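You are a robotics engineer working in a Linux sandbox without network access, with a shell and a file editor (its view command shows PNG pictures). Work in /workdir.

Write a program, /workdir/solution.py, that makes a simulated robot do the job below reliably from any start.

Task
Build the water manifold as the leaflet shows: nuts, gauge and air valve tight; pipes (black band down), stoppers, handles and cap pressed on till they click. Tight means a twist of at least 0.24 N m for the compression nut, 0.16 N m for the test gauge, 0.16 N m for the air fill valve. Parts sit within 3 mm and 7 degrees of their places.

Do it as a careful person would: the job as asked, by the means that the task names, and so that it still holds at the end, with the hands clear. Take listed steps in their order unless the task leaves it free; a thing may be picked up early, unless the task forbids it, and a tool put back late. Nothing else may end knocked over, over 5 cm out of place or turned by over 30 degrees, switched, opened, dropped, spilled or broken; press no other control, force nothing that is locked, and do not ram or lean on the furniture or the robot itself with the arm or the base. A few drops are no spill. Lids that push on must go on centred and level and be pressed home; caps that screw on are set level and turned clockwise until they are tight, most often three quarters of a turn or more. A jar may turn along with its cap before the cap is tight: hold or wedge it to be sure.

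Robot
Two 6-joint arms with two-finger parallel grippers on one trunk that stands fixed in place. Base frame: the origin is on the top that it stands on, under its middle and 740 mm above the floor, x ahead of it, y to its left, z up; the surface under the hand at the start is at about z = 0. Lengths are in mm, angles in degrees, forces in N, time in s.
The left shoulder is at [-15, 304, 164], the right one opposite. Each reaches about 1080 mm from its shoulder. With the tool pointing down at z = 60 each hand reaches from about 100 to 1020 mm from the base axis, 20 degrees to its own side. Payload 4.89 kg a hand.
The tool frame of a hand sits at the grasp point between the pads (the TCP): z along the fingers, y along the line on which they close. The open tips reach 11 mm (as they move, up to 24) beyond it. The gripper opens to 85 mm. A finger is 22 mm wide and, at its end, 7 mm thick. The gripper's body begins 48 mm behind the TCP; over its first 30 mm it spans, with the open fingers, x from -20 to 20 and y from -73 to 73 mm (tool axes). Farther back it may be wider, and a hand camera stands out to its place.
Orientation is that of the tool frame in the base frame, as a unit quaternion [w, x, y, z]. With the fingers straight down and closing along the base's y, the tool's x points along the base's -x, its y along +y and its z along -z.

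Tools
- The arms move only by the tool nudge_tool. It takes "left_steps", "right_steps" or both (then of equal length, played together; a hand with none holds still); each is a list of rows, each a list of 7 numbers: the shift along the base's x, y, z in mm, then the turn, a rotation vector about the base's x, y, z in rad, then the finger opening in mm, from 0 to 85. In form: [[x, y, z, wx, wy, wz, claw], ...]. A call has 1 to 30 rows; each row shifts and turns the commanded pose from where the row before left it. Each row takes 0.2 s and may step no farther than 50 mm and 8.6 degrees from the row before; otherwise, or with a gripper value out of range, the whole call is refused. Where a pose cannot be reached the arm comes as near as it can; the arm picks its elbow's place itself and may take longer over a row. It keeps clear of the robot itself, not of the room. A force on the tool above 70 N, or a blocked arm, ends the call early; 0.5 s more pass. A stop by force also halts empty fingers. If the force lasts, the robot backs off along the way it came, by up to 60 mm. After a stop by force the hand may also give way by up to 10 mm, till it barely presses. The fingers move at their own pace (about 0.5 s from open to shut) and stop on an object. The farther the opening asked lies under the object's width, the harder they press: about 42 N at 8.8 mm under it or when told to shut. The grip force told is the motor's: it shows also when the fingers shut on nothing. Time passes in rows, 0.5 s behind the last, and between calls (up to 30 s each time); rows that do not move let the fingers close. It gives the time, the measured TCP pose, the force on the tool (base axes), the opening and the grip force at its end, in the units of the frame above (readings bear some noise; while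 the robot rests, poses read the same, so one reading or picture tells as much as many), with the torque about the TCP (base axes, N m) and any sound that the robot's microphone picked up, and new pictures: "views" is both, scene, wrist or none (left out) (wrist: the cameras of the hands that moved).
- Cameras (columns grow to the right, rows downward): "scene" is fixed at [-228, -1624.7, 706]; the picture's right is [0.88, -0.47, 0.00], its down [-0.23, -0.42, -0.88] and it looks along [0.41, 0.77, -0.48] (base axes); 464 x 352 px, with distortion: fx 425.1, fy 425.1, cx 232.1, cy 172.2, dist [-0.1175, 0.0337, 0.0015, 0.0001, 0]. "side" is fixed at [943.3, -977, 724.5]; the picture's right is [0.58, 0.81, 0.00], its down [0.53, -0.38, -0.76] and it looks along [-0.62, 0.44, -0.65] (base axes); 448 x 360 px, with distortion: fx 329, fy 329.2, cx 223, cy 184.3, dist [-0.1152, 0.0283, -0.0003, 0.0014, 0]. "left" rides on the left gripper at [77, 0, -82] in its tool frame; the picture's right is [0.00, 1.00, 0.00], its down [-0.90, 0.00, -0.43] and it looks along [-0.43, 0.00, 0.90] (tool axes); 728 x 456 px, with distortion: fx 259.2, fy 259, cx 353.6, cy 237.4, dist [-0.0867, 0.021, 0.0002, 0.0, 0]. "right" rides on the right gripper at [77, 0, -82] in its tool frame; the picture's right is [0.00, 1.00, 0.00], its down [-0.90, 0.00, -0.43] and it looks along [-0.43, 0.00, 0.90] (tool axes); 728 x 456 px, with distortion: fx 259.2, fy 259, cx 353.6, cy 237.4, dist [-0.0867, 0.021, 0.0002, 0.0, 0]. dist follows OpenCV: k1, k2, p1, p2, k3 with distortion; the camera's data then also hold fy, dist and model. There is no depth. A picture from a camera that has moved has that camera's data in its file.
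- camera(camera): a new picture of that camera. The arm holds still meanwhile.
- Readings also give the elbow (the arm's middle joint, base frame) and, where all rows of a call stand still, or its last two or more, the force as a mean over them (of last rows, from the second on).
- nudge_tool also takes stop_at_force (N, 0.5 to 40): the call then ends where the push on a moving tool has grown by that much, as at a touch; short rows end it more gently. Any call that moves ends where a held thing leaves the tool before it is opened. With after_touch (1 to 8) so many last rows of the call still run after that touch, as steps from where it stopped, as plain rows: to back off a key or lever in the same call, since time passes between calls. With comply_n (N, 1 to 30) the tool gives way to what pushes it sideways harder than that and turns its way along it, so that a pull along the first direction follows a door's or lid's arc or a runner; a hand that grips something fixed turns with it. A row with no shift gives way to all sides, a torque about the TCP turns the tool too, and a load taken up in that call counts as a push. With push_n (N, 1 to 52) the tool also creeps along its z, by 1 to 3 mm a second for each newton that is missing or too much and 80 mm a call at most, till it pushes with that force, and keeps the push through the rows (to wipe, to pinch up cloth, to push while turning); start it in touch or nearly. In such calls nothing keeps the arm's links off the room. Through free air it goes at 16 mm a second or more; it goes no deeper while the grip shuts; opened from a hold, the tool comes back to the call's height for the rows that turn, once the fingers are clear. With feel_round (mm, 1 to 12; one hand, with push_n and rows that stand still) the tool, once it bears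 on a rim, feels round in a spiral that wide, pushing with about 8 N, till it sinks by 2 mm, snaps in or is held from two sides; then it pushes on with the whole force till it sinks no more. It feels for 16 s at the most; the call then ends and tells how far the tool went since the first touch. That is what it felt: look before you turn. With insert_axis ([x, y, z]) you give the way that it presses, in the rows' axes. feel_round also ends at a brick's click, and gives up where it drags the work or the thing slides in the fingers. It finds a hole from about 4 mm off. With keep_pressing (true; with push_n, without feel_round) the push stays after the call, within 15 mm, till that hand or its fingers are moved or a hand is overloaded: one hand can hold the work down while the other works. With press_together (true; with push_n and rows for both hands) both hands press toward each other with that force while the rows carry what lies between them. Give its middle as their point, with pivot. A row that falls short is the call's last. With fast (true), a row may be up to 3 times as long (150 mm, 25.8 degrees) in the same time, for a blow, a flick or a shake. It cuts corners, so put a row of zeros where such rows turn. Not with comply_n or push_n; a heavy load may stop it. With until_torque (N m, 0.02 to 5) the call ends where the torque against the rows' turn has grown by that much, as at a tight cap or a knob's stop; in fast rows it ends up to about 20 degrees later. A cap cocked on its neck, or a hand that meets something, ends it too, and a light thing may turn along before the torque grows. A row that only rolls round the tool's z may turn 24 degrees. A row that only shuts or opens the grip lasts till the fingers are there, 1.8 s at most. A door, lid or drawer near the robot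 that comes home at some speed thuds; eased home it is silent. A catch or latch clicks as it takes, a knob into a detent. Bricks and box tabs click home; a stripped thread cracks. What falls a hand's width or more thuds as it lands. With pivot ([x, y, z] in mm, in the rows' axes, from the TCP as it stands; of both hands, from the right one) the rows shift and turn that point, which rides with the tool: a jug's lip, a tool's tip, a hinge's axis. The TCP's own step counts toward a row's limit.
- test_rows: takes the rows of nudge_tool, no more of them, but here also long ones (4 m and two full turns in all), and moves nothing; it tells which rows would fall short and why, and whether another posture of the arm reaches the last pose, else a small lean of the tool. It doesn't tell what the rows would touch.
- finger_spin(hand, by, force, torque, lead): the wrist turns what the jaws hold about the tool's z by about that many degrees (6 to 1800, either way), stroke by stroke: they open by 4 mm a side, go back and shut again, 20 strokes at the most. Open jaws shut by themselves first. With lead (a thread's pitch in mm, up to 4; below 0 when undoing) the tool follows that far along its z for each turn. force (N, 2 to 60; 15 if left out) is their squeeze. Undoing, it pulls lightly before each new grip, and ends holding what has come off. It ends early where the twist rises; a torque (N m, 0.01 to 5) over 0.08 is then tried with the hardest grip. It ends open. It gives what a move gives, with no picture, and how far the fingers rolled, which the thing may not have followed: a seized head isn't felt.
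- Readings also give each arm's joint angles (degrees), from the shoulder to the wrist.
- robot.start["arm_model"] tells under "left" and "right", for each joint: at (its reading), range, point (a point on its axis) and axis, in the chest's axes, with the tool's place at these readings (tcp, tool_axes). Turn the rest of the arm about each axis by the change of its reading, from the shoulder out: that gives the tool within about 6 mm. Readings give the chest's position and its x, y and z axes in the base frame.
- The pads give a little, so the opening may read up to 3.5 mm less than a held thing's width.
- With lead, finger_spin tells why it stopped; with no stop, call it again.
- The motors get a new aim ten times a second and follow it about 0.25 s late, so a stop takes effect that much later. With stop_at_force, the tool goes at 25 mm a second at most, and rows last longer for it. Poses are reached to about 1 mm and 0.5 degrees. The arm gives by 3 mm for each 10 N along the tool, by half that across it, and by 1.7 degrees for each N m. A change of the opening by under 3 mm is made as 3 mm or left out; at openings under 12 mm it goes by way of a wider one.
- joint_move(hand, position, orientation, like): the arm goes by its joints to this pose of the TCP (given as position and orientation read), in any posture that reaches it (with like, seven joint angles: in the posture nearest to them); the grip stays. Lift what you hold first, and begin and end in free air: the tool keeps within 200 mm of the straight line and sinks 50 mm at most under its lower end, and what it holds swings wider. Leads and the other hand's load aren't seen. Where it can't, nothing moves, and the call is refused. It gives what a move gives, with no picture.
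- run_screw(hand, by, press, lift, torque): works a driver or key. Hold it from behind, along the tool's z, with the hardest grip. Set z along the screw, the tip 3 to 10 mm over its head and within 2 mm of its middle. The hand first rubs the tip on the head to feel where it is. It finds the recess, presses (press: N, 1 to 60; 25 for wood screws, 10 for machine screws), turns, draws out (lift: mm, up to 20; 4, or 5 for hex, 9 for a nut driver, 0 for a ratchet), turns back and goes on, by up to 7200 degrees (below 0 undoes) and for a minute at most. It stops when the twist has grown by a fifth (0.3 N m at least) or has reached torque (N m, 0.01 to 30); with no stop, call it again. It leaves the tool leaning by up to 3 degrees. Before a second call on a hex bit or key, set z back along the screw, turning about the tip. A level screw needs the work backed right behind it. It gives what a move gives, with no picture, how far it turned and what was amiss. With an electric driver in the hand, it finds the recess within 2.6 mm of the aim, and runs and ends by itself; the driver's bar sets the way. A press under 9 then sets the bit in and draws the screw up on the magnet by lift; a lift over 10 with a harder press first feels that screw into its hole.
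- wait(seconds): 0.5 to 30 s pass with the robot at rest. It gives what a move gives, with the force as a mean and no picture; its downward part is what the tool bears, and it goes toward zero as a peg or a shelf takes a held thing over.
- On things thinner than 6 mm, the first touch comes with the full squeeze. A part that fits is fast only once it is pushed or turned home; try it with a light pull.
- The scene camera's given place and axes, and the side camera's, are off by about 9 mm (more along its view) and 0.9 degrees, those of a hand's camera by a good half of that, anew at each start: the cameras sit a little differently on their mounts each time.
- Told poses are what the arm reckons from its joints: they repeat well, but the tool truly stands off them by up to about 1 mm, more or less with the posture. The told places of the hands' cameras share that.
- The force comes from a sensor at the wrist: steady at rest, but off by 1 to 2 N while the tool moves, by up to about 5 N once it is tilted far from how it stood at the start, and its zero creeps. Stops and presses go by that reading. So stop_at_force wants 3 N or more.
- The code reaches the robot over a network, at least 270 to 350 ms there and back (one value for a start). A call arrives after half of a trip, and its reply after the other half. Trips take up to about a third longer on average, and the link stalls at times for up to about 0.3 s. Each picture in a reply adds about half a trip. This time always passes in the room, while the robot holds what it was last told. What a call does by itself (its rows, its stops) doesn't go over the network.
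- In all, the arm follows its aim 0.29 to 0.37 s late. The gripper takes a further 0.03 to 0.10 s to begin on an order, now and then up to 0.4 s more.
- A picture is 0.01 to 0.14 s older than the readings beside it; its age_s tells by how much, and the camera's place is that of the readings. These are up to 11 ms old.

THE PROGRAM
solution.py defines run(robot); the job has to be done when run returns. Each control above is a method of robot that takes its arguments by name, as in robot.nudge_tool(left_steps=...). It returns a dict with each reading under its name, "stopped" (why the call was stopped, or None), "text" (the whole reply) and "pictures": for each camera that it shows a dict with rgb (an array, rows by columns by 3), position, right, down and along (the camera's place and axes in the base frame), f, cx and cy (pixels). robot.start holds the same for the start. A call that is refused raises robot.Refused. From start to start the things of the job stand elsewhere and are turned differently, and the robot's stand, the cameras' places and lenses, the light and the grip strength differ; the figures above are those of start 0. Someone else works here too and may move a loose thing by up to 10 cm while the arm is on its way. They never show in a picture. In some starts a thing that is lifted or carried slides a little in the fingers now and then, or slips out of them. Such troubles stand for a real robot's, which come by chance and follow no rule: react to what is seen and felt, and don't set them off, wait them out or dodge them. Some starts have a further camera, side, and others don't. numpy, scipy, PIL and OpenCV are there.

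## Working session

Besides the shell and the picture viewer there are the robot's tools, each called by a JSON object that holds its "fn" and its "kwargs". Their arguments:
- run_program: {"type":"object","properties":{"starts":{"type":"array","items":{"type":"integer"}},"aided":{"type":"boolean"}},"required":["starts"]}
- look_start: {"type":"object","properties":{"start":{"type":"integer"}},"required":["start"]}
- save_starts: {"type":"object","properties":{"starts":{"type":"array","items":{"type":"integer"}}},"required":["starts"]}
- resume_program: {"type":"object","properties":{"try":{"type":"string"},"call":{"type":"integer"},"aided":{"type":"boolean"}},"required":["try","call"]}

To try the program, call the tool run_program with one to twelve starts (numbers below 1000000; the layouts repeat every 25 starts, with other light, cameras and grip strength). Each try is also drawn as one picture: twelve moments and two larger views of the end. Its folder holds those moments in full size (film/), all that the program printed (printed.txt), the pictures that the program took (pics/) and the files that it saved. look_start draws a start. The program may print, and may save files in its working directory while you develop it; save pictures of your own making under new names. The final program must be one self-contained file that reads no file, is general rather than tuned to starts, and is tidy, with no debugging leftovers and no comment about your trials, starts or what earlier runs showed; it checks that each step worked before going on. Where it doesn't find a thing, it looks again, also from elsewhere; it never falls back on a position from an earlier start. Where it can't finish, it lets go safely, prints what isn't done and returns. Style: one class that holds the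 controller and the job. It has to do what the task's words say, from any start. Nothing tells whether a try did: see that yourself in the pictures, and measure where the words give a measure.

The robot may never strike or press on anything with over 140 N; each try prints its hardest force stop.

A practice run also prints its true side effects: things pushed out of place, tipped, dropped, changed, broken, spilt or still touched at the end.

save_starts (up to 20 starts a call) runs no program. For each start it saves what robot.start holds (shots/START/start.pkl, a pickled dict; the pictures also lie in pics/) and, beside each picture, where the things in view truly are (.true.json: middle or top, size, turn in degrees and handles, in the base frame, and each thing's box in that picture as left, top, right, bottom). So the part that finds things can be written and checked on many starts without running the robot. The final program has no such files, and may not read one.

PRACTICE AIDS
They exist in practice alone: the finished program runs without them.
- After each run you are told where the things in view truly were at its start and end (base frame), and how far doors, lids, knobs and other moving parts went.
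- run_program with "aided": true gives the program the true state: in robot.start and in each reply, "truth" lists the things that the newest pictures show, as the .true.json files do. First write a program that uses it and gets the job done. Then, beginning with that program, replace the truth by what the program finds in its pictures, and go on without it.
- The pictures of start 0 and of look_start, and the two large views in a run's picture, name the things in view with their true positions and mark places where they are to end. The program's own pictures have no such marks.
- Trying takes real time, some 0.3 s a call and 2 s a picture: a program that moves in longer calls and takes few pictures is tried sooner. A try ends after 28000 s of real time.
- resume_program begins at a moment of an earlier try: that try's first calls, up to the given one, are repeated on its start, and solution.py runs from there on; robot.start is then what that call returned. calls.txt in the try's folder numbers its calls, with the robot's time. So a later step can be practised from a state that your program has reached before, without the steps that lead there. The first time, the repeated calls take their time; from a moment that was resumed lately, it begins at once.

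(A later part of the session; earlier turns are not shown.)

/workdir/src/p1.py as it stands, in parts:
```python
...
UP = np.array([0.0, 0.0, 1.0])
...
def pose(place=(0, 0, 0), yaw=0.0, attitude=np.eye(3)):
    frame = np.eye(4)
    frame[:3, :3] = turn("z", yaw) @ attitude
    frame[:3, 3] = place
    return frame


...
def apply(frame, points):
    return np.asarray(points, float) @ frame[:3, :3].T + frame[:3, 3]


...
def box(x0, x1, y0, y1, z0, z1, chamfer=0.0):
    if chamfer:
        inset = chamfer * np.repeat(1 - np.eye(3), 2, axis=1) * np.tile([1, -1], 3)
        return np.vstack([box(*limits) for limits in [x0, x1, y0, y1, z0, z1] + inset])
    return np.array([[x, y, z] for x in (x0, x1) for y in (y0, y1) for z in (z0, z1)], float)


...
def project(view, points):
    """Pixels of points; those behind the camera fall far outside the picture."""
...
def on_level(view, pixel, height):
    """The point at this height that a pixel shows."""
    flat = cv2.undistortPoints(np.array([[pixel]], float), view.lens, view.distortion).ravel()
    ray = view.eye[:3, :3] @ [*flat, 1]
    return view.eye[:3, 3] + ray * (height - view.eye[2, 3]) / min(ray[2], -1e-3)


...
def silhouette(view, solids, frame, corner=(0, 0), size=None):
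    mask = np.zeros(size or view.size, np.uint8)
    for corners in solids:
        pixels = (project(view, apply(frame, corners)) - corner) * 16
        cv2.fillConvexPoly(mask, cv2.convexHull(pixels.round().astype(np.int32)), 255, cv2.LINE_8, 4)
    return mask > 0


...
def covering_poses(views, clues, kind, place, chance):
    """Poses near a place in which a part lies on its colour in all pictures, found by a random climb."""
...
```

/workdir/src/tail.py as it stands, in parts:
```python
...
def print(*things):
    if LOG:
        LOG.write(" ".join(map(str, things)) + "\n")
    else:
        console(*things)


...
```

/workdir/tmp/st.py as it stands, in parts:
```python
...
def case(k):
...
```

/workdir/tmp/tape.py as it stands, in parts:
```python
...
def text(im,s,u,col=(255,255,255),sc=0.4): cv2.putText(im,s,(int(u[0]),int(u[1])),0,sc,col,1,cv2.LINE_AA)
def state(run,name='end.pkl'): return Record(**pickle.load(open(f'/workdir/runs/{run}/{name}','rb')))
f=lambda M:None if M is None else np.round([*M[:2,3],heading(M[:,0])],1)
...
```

View /workdir/tmp/a.png

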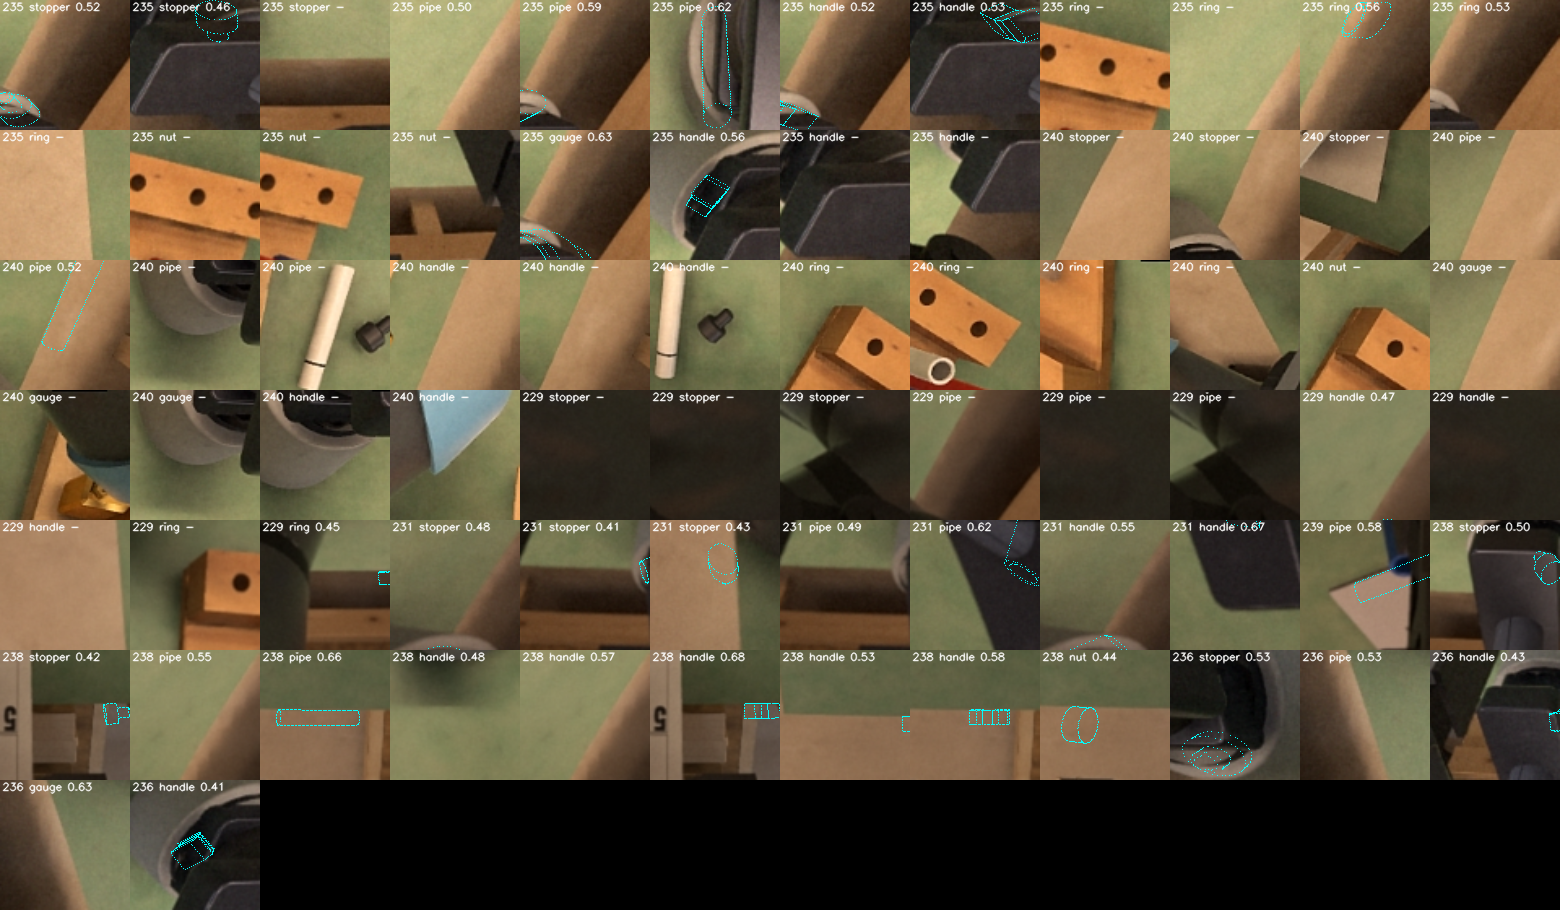

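```bash
cd /workdir/tmp; export OMP_NUM_THREADS=1; cat > d3.py <<'E'
from st import *
b,site,c,views,rows=case(3)
clues=[b.clues(v,site) for v in views]
G=covering_poses(views,clues,'stopper',c,b.chance)
for g in G[:6]: print(apply(g,13.5*UP).round(1),g[:3,2].round(2))
for v in views: print(v.call,v.eye[:3,3].round(),on_level(v,np.argwhere((clues[views.index(v)]>0)&silhouette(v,[box(-25,25,-25,25,-10,10)],pose(c))).mean(0)[::-1],19).round(1))
print(f(b.rack),f(state('013_start235').rack))
# rack holes
v=views[0]; X,Y=np.meshgrid(np.arange(-90,90,0.4),np.arange(-40,100,0.4))
ims=[]
for w in rows[:3]:
    px=project(w,apply(b.rack,np.stack([X,Y,0*X+26],-1))); im=cv2.remap(w.bgr,px.astype(np.float32),None,cv2.INTER_LINEAR)
    for x in range(-80,81,20): text(im,str(x),((x+90)/.4,12)); cv2.line(im,(int((x+90)/.4),0),(int((x+90)/.4),20),(255,255,255))
    for y in range(-20,100,20): text(im,str(y),(14,(y+40)/.4)); cv2.line(im,(0,int((y+40)/.4)),(12,int((y+40)/.4)),(255,255,255))
    ims.append(im)
cv2.imwrite('a.png',np.hstack(ims))
E
python3 d3.py
```

```text
[439.7 186.9  16.1] [ 0.35 -0.02 -0.94]
[439.6 186.6  15.8] [ 0.4  -0.02 -0.92]
[439.  186.3  15.9] [ 0.31 -0.05 -0.95]
[439.6 186.2  17.2] [ 0.41 -0.06 -0.91]
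[438.6 187.   16.3] [ 0.32  0.03 -0.95]
[440.2 185.8  16.6] [ 0.43 -0.1  -0.9 ]
336 [444. 159. 342.] [438.5 185.8  19. ]Traceback (most recent call last):
  File "/workdir/tmp/d3.py", line 6, in <module>
    for v in views: print(v.call,v.eye[:3,3].round(),on_level(v,np.argwhere((clues[views.index(v)]>0)&silhouette(v,[box(-25,25,-25,25,-10,10)],pose(c))).mean(0)[::-1],19).round(1))
                                                                                   ~~~~~~~~~~~^^^
ValueError: The truth value of an array with more than one element is ambiguous. Use a.any() or a.all()
```

View /workdir/tmp/a.png

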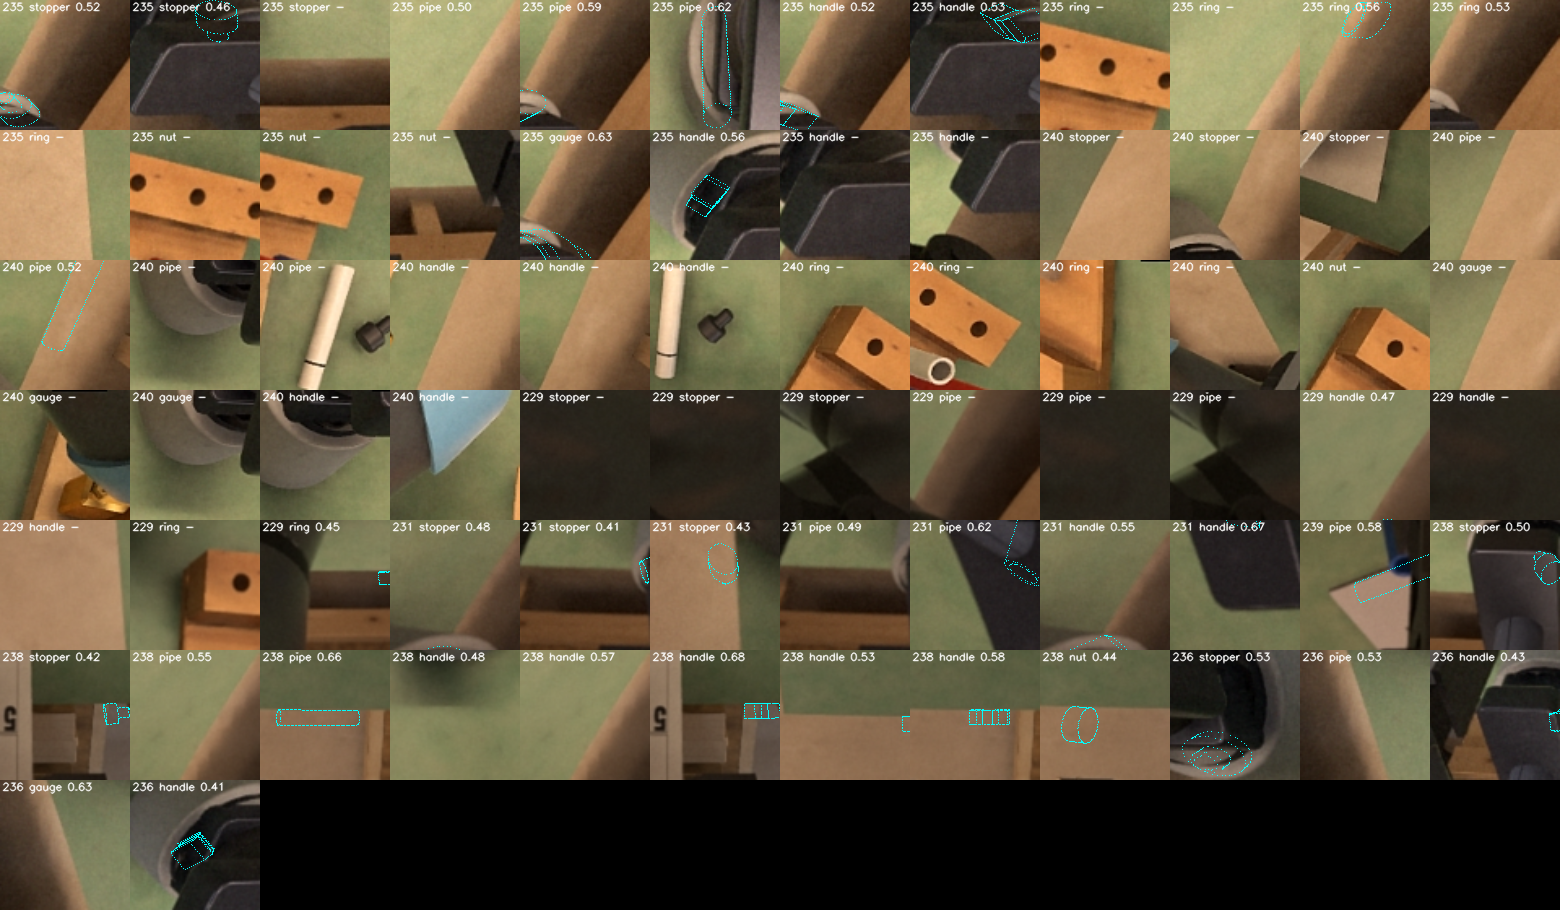

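```bash
cd /workdir; ls; wc -l src/*.py; cat mk.sh; sed -n 1,420p src/p1.py
```

```text
dev
ed.py
mb.py
mk.sh
pics
runs
sheet.py
shots
solution.py
src
start0
tmp
tools_sheet.py
   863 src/p1.py
  1240 src/p2.py
   203 src/tail.py
  2306 total
#!/bin/bash
# usage: mk.sh MODE
cd /workdir; cat src/p1.py src/p2.py > mb.py; (cat mb.py; sed "s/@MODE@/$1/" src/tail.py) > solution.py; python3 -c "import solution" && echo built $1
"""Builds the water manifold.

The hand cameras find the manifold, the pipe rack, the easel and the loose parts by fitting
solid models to the pictures. A planner chooses for each part a hand, a grasp and a free way
to its place, and force, height, finger gap and the click tell whether the step has worked.
Lengths are in mm, angles in degrees unless a name says otherwise; poses are 4 x 4 matrices.
"""
import heapq
from collections import Counter
from functools import lru_cache
from itertools import product
from types import SimpleNamespace as Record

import cv2
import numpy as np
from numpy.linalg import inv, norm
from scipy.ndimage import binary_fill_holes, binary_opening, distance_transform_edt
from scipy.optimize import least_squares
from scipy.spatial import ConvexHull
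from scipy.spatial.transform import Rotation

# ---------------------------------------------------------------- geometry

UP = np.array([0.0, 0.0, 1.0])


def turn(axis, degrees):
    return Rotation.from_euler(axis, degrees, degrees=True).as_matrix()


def pose(place=(0, 0, 0), yaw=0.0, attitude=np.eye(3)):
    frame = np.eye(4)
    frame[:3, :3] = turn("z", yaw) @ attitude
    frame[:3, 3] = place
    return frame


def twist(values):
    """The pose given by a shift and a rotation vector in degrees."""
    return pose(values[:3], 0, Rotation.from_rotvec(np.radians(values[3:])).as_matrix())


def apply(frame, points):
    return np.asarray(points, float) @ frame[:3, :3].T + frame[:3, 3]


def shifted(frames, by):
    frames = np.array(frames)
    frames[..., :3, 3] += by
    return frames


def backed(frames, distance):
    """Tool poses drawn back along the fingers."""
    return shifted(frames, -distance * frames[..., :3, 2])


def spun(frame, centre, angles):
    """Copies of a pose, turned by each angle about the upright through centre."""
    return np.array([pose(centre, angle) for angle in angles]) @ shifted(frame, -np.asarray(centre))


def down(tilt):
    """Attitude of a tool that points down; a positive tilt brings its camera above it."""
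    return np.diag([-1.0, 1.0, -1.0]) @ turn("y", tilt)


def heading(vector):
    return np.degrees(np.arctan2(vector[1], vector[0]))


# ---------------------------------------------------------------- solid models

def circle(radius, corners=32, phase=0.0):
    angles = np.radians(phase + np.arange(corners) * 360 / corners)
    return radius * np.c_[np.cos(angles), np.sin(angles)]


def layers(*sections):
    """The corners of a convex solid, from its outlines at several heights."""
    return np.vstack([np.c_[outline, np.full(len(outline), z)] for outline, z in sections])


def cylinder(radius, foot, top, at=(0, 0)):
    return layers((circle(radius) + at, foot), (circle(radius) + at, top))


def box(x0, x1, y0, y1, z0, z1, chamfer=0.0):
    if chamfer:
        inset = chamfer * np.repeat(1 - np.eye(3), 2, axis=1) * np.tile([1, -1], 3)
        return np.vstack([box(*limits) for limits in [x0, x1, y0, y1, z0, z1] + inset])
    return np.array([[x, y, z] for x in (x0, x1) for y in (y0, y1) for z in (z0, z1)], float)


def shape(solids, covers=()):
    """Edges and faces of a union of convex solids; covers only hide what lies behind them."""
    edges, planes, skins = [], [], []
    for index, corners in enumerate([*solids, *covers]):
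        hull = ConvexHull(corners)
        planes.append(np.unique(hull.equations.round(5), axis=0))
        face, side = np.nonzero(hull.neighbors > np.arange(len(hull.neighbors))[:, None])
        normals = hull.equations[face, :3], hull.equations[hull.neighbors[face, side], :3]
        ends = [corners[hull.simplices[face, (side + k) % 3]] for k in (1, 2)]
        found = np.stack([*ends, *normals], 1)[np.sum(normals[0] * normals[1], 1) < 0.9999]
        long = [np.linspace(a, b, int(norm(b - a) / 20) + 2) for a, b, _, _ in found if norm(b - a) > 30]
        skins.append(np.vstack([corners, *long]))
        if index < len(solids):
            edges.append(found)
    start, end, left, right = np.concatenate(edges).transpose(1, 0, 2)
    return Record(solids=list(solids), planes=planes, skins=skins, start=start, end=end,
                  left=left, right=right, sharp=np.sum(left * right, 1) < 0.93)


def block(frame, x0, x1, y0, y1, z0, z1, rounding=0.0):
    """An obstacle: a box in the given frame, grown sideways by rounding (so also a cylinder)."""
    centre = frame @ pose([(x0 + x1) / 2, (y0 + y1) / 2, (z0 + z1) / 2])
    half = np.array([x1 - x0, y1 - y0, z1 - z0]) / 2
    extent = abs(centre[:3, :3]) @ (half + [rounding, rounding, 0])
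    return Record(frame=centre, half=half, rounding=rounding, extent=extent)


def post(frame, radius, foot, top, at=(0, 0)):
    return block(frame, at[0], at[0], at[1], at[1], foot, top, radius)


# The manifold's x runs along its bar from the air valve to the gauge; its valves point to -y.
BAR_Y, VALVE_Y, AIR_X, GAUGE_X = 12.5, -32.5, -130, 135
OUTLETS = {"red": -65, "white": 0, "blue": 65}


def manifold_solids():
    solids = [box(-170, 170, -57.5, 57.5, 0, 18.2), box(-152, 152, -3.5, 28.5, 18.2, 51, 3),
              cylinder(6.35, 51, 63, (AIR_X, BAR_Y)), cylinder(6.35, 51, 62, (GAUGE_X, BAR_Y))]
    for x in OUTLETS.values():
        at = (x, BAR_Y)
        solids += [cylinder(11.5, 51, 68, at), box(x - 12, x + 12, -43.4, -3.5, 18.2, 45.2, 2.8),
                   np.vstack([cylinder(5.25, 68, 82, at), cylinder(3.7, 82, 84, at)]),
                   np.vstack([box(x - 4.75, x + 4.75, -34.85, -30.15, 45.2, 56.7),
                              box(x - 4.75, x + 4.75, -33.65, -31.35, 56.7, 58.2)])]
    for x in (-100, 100):
        solids += [box(x - 6, x + 6, -5, 30, 18.2, 52.7), box(x - 6, x + 6, -19.3, 44.3, 18.2, 20)]
    return solids


def manifold_blocks(frame):
    blocks = [block(frame, -170, 170, -57.5, 57.5, 0, 20), block(frame, -166, 166, -4, 29, 0, 52),
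              post(frame, 6.5, 0, 63, (AIR_X, BAR_Y)), post(frame, 6.5, 0, 63, (GAUGE_X, BAR_Y))]
    for x in OUTLETS.values():
        blocks += [post(frame, 11.5, 0, 68, (x, BAR_Y)), post(frame, 5.5, 0, 84, (x, BAR_Y)),
                   block(frame, x - 12, x + 12, -44, 0, 0, 46), block(frame, x - 5, x + 5, -35, -30, 0, 58)]
    return blocks


def handle_solids():
    hub = [(-5.5, 0), (5.5, 0), (5.5, 15.2), (-5.5, 15.2)]
    wing = np.array([(5.5, 0), (12, 0), (21, 5), (21, 19.3), (5.5, 15.2)])
    return [np.array([[x, y, z] for x, z in outline for y in (-7, 7)], float)
            for outline in (hub, wing, wing * [-1, 1])]


MANIFOLD = shape(manifold_solids())
LABEL_AND_PLUGS = [box(-161, -95, -48, -19, 18, 19), box(-165, 165, 2, 23, 24, 45)]
RACK_BOXES = [(-75, 75, -20, 80, 0, 8), (-75, 75, 40, 80, 8, 26)]
RACK_PEGS, RACK_TOP = (-50, 0, 50), 8
RACK = shape([box(*limits) for limits in RACK_BOXES])
EASEL_LEAN = pose(attitude=turn("y", 30))
EASEL = shape([apply(EASEL_LEAN, box(-2, 10, -225, 225, 0, 310)), box(0, 170, -225, 225, 0, 2)])

# Each part stands on its origin with z up, as it is mounted.
#   tones: its colours     radius, height: its bulk     side: height of its axis when it lies
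#   width: what the fingers close on, least and most     opening: the gap that passes over it
#   standing: height of the fingertips over its foot     lying: their place along its axis
KINDS = {
    "pipe": Record(model=shape([cylinder(7.5, 0, 90), cylinder(5.7, 90, 90.1)]),
                   tones=tuple(OUTLETS), radius=7.5, height=90, side=7.5,
                   width=(15, 15), opening=35, standing=21, lying=36),
    "ring": Record(model=shape([cylinder(10.7, 0, 9.4), cylinder(8.9, -0.1, 9.5)]),
                   tones=("copper",), radius=10.7, height=9.4, side=10.3,
                   width=(20, 21.5), opening=34, standing=2, lying=5),
    "nut": Record(model=shape([cylinder(16.7, 0, 21.7), cylinder(8.9, 21.7, 21.8)]),
                  tones=("brass", "copper"), radius=17, height=21.7, side=15.7,
                  width=(31.3, 34), opening=47, standing=6, lying=14),
    "stopper": Record(model=shape([layers((circle(3.5), 0), (circle(5), 1.5), (circle(5), 14)),
                                   cylinder(10.1, 14, 27)]),
                      tones=("black",), radius=10.3, height=27, side=10.1,
                      width=(20, 21.5), opening=34, standing=15, lying=20.5),
    "handle": Record(model=shape(handle_solids()),
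                     tones=tuple(OUTLETS), radius=21, height=19.3, side=7,
                     width=(42, 42), opening=55, standing=10, lying=14),
    "valve": Record(model=shape([layers((circle(13.3, 6, 30), 0), (circle(13.3, 6, 30), 16.8)),
                                 layers((circle(10), 16.8), (circle(3.1), 20)), cylinder(3.1, 20, 41.3)]),
                    tones=("brass", "copper"), radius=13.4, height=41.3, side=11.7,
                    width=(23.2, 27), opening=40, standing=4, lying=14),
    "cap": Record(model=shape([cylinder(7.5, 0, 14.2)]),
                  tones=("brass",), radius=7.5, height=14.2, side=7.5,
                  width=(14, 15.5), opening=29, standing=4, lying=11),
    "gauge": Record(model=shape([cylinder(12.5, 0, 21.5), cylinder(25.4, 21.5, 37.5),
                                 cylinder(25.9, 37.5, 43.3), cylinder(23.1, 43.3, 43.4)]),
                    tones=("white", "black"), radius=26, height=43.4, side=25.9,
                    width=(49.5, 52), opening=68, standing=25, lying=33),
}
RESTS = {"pipe": ("lying", "standing"), "ring": ("standing", "lying"),
         "stopper": ("lying", "inverted"), "valve": ("lying", "standing"),
         "handle": ("lying", "standing", "inverted")}
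ENDS_ALIKE = ("pipe", "ring", "nut", "cap")


def rests(kind):
    """The ways in which a kind of part rests, the usual one first."""
    return RESTS.get(kind, ("standing", "lying", "inverted"))


def resting(kind, rest, x, y, yaw):
    """The pose of a part that rests on the table with its middle over x, y."""
    spec = KINDS[kind]
    if rest == "lying":
        return pose([x, y, spec.side], yaw, turn("x", 90)) @ pose([0, 0, -spec.height / 2])
    if rest == "inverted":
        return pose([x, y, spec.height], yaw, turn("x", 180))
    return pose([x, y, 0], yaw)


def rest_of(frame):
    return ("inverted", "lying", "standing")[int(np.round(frame[2, 2])) + 1]


def upended(kind, frame):
    return frame @ pose(KINDS[kind].height * UP, 0, turn("y", 180))


def make_part(kind, tone, frame, score=1.3, racked=False):
    """score tells how well the part fitted the picture, range from how far that was taken.

    A part is sure once it is known how it lies, and examined if pictures from several sides tell that.
    A stray leans on something, lies on something, or is otherwise out of reach of the usual grasps."""
    return Record(kind=kind, tone=tone, pose=frame, score=score, range=300.0,
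                  racked=racked, sure=racked, examined=False, stray=False, home=False)


def revise(part, found):
    """Takes over a better sighting; a part whose ends look alike stays the way round that it was."""
    agreement = part.pose[:3, 2] @ found.pose[:3, 2] * (part.kind == found.kind)
    if found.kind in ENDS_ALIKE and agreement < -0.7:
        found.pose, agreement = upended(found.kind, found.pose), -agreement
    vars(part).update(vars(found), sure=part.sure and agreement > 0.7)


def doubt(part):
    return part.range * (1.6 - part.score) ** 2


def middle(part):
    return apply(part.pose, [0, 0, KINDS[part.kind].height / 2])


def corners_of(kind, frame):
    return apply(frame, np.vstack(KINDS[kind].model.solids))


def part_blocks(kind, frame):
    if kind == "handle":
        return [block(frame, -21, 21, -7, 7, 0, 19.3)]
    if kind == "valve":
        return [post(frame, 13.4, 0, 19), post(frame, 3.5, 0, 41.3)]
    return [post(frame, KINDS[kind].radius, 0, KINDS[kind].height)]


# ---------------------------------------------------------------- the gripper

def tip(gap):
    """How far the fingertips reach beyond the TCP."""
    return np.sqrt(57.15 ** 2 - (gap / 2 - 6.5) ** 2) - 32.5


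def finger_boxes(gap):
    """(frame, limits) of the pads and links of both fingers, in tool axes."""
    end, face = tip(gap), gap / 2
    swing = np.array([0, face - 6.5, end + 32.5])
    inner_root, outer_root = np.array([0, 12.7, -76.5]), np.array([0, 30.6, -83])
    knuckle = outer_root + turn("x", 41.2 - np.degrees(np.arcsin(swing[1] / 57.15))) @ [0, 31.5, -4.1]

    def link(a, b, half_width, radius):
        frame = pose(a, 0, turn("x", np.degrees(np.arctan2(a[1] - b[1], b[2] - a[2]))))
        return frame, (-half_width, half_width, -radius, radius, -0.7 * radius, norm(b - a) + 0.7 * radius)

    boxes = [(pose(), (-11, 11, face, face + 6.5, end - 37.5, end)),
             (pose(), (-8, 8, face + 6.5, face + 12.5, end - 42, end - 8)),
             link(inner_root + swing, outer_root + swing, 13.5, 7),
             link(outer_root + swing, knuckle, 13.5, 8), link(inner_root, inner_root + swing, 19.5, 6)]
    return [(pose(yaw=yaw) @ frame, limits) for yaw in (0, 180) for frame, limits in boxes]


PALM_BOXES = [(pose(), (-20, 20, -42, 42, -75, -48)), (pose(), (-32, 32, -42, 42, -101, -75))]
CAMERA_BOXES = [(pose(), (62, 98, -17, 17, -119, -82)), (pose(), (36, 64, -9, 9, -128, -108)),
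                (pose(), (-56, -33, -17, 17, -124, -84))]


@lru_cache(maxsize=None)
def hand_spheres(gap):
    """Rows of x, y, z and radius that cover the gripper; the pads' have no radius."""
    spheres = [[0, 0, z, 39] for z in (-125, -150, -175, -200)]
    for index, (frame, limits) in enumerate(finger_boxes(gap) + PALM_BOXES + CAMERA_BOXES):
        step, radius = (8, 0) if index in (0, 5) else (14, 1)
        low, high = np.reshape(limits, (3, 2)).T
        axes = [np.linspace(a, b, int(np.ceil((b - a) / step)) + 1) for a, b in zip(low, high)]
        grid = np.stack(np.meshgrid(*axes), -1).reshape(-1, 3)
        skin = apply(frame, grid[((grid == low) | (grid == high)).any(1)])
        spheres.extend(np.c_[skin, np.full(len(skin), radius)])
    return np.array(spheres)


def load_spheres(kind, hold):
    """Spheres that cover a part held at the pose hold, in tool axes."""
    spec = KINDS[kind]
    if kind == "handle":
        centres, radius = np.array([[x, 0, z] for x in (-16, -5, 5, 16) for z in (5, 14)]), 8
    else:
        radius = spec.radius
        inset = min(radius, spec.height) / 2
        centres = np.linspace(inset * UP, (spec.height - inset) * UP, int(spec.height / radius) + 1)
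    return np.c_[apply(hold, centres), np.full(len(centres), radius + 1)]


# ---------------------------------------------------------------- pictures

def make_view(picture, mount, tool, gap, slack):
    """A picture with its camera, the mat in it, and the area that the fingers hide."""
    left, _, right = np.linalg.svd(np.array([picture[key] for key in ("right", "down", "along")]).T)
    told = pose(picture["position"], 0, left @ right)
    rgb = picture["rgb"].astype(np.float32)
    view = Record(told=told, eye=told @ mount, tool=tool, gap=gap, size=rgb.shape[:2],
                  lens=np.array([[picture["f"], 0, picture["cx"]],
                                 [0, picture.get("fy", picture["f"]), picture["cy"]], [0, 0, 1]]),
                  distortion=np.array(picture.get("dist", np.zeros(5)), float),
                  image=cv2.GaussianBlur(np.log(rgb + 25), (0, 0), 0.6))
    red, green, blue = np.log(cv2.GaussianBlur(rgb, (0, 0), 0.7) + 12).transpose(2, 0, 1)
    hue = np.dstack([red - green, blue - green])
    greenish = hue[::3, ::3][(abs(hue[::3, ::3, 1] + 0.36) < 0.24) & (green[::3, ::3] > 4)]
    mat_hue = np.array([-0.08, -0.35])
    if len(greenish) > 100:
        mat_hue = np.median(greenish[greenish[:, 0] <= np.percentile(greenish[:, 0], 20)], 0)
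        for _ in range(3):
            mat_hue = np.median(greenish[norm(greenish - mat_hue, axis=1) < 0.1], 0)
    hue -= mat_hue.astype(np.float32)
    off_hue = norm(hue / np.float32([0.15, 0.2]), axis=2)
    weight = ((off_hue < 0.7) & (red < np.log(242 + 12))).astype(np.float32) + 1e-4
    light = green - cv2.GaussianBlur(green * weight, (0, 0), 7) / cv2.GaussianBlur(weight, (0, 0), 7)
    view.tone = np.dstack([hue, light])
    view.mat = (np.hypot(off_hue, light / 0.55) < 1) & (red < np.log(242 + 12))
    mask_fingers(view, slack)
    return view


def mask_fingers(view, slack):
    solids = [apply(frame, box(*limits)) for frame, limits in finger_boxes(view.gap) + PALM_BOXES]
    view.fingers = grown(silhouette(view, solids, view.tool), slack)


def grown(mask, pixels):
    disc = cv2.getStructuringElement(cv2.MORPH_ELLIPSE, (2 * pixels + 1, 2 * pixels + 1))
    return cv2.dilate(mask.astype(np.uint8), disc) > 0


def project(view, points):
    """Pixels of points; those behind the camera fall far outside the picture."""
    local = (points - view.eye[:3, 3]) @ view.eye[:3, :3]
    flat = local[..., :2] / np.maximum(local[..., 2:], 1e-3)
    flat /= np.maximum(norm(flat, axis=-1, keepdims=True) / 3, 1)
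    x, y = flat[..., 0], flat[..., 1]
    k1, k2, p1, p2, k3 = view.distortion
    r2 = x * x + y * y
    scale = 1 + r2 * (k1 + r2 * (k2 + r2 * k3))
    bent = np.stack([x * scale + 2 * p1 * x * y + p2 * (r2 + 2 * x * x),
                     y * scale + p1 * (r2 + 2 * y * y) + 2 * p2 * x * y], -1)
    return bent * view.lens.diagonal()[:2] + view.lens[:2, 2]


def on_level(view, pixel, height):
    """The point at this height that a pixel shows."""
    flat = cv2.undistortPoints(np.array([[pixel]], float), view.lens, view.distortion).ravel()
    ray = view.eye[:3, :3] @ [*flat, 1]
    return view.eye[:3, 3] + ray * (height - view.eye[2, 3]) / min(ray[2], -1e-3)


def sample(view, layer, pixels, margin=2):
    """The layer's values at the pixels, and which of them the picture shows."""
    size = np.array(view.size[::-1])
    u, v = np.moveaxis(np.clip(pixels.round(), 0, size - 1).astype(int), -1, 0)
    inside = ((pixels > margin) & (pixels < size - 1 - margin)).all(-1)
    return layer[v, u], inside & ~view.fingers[v, u]


def silhouette(view, solids, frame, corner=(0, 0), size=None):
    mask = np.zeros(size or view.size, np.uint8)
    for corners in solids:
        pixels = (project(view, apply(frame, corners)) - corner) * 16
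        cv2.fillConvexPoly(mask, cv2.convexHull(pixels.round().astype(np.int32)), 255, cv2.LINE_8, 4)
    return mask > 0


def visible_edges(model, eye, step):
    """Points on the outlines and sharp edges that are seen from eye, with their directions."""
    sight = eye - model.start
    left, right = np.sum(model.left * sight, 1) > 0, np.sum(model.right * sight, 1) > 0
    shown = (left ^ right) | (model.sharp & left)
    along = (model.end - model.start)[shown]
    lengths = norm(along, axis=1)
    reach = np.cumsum(lengths)
    stations = np.arange(step / 2, reach[-1], step)
    edge = np.searchsorted(reach, stations)
    directions = along[edge] / lengths[edge, None]
    points = model.end[shown][edge] - directions * (reach[edge] - stations)[:, None]
    seen = np.ones(len(points), bool)
    for planes in model.planes:
        rate = (eye - points) @ planes[:, :3].T
        rate[abs(rate) < 1e-9] = 1e-9
        cut = -(points @ planes[:, :3].T + planes[:, 3] + 0.05) / rate
        seen &= np.where(rate < 0, cut, 0).max(1).clip(0) >= np.where(rate > 0, cut, 1).min(1)
    return points[seen], directions[seen]
```

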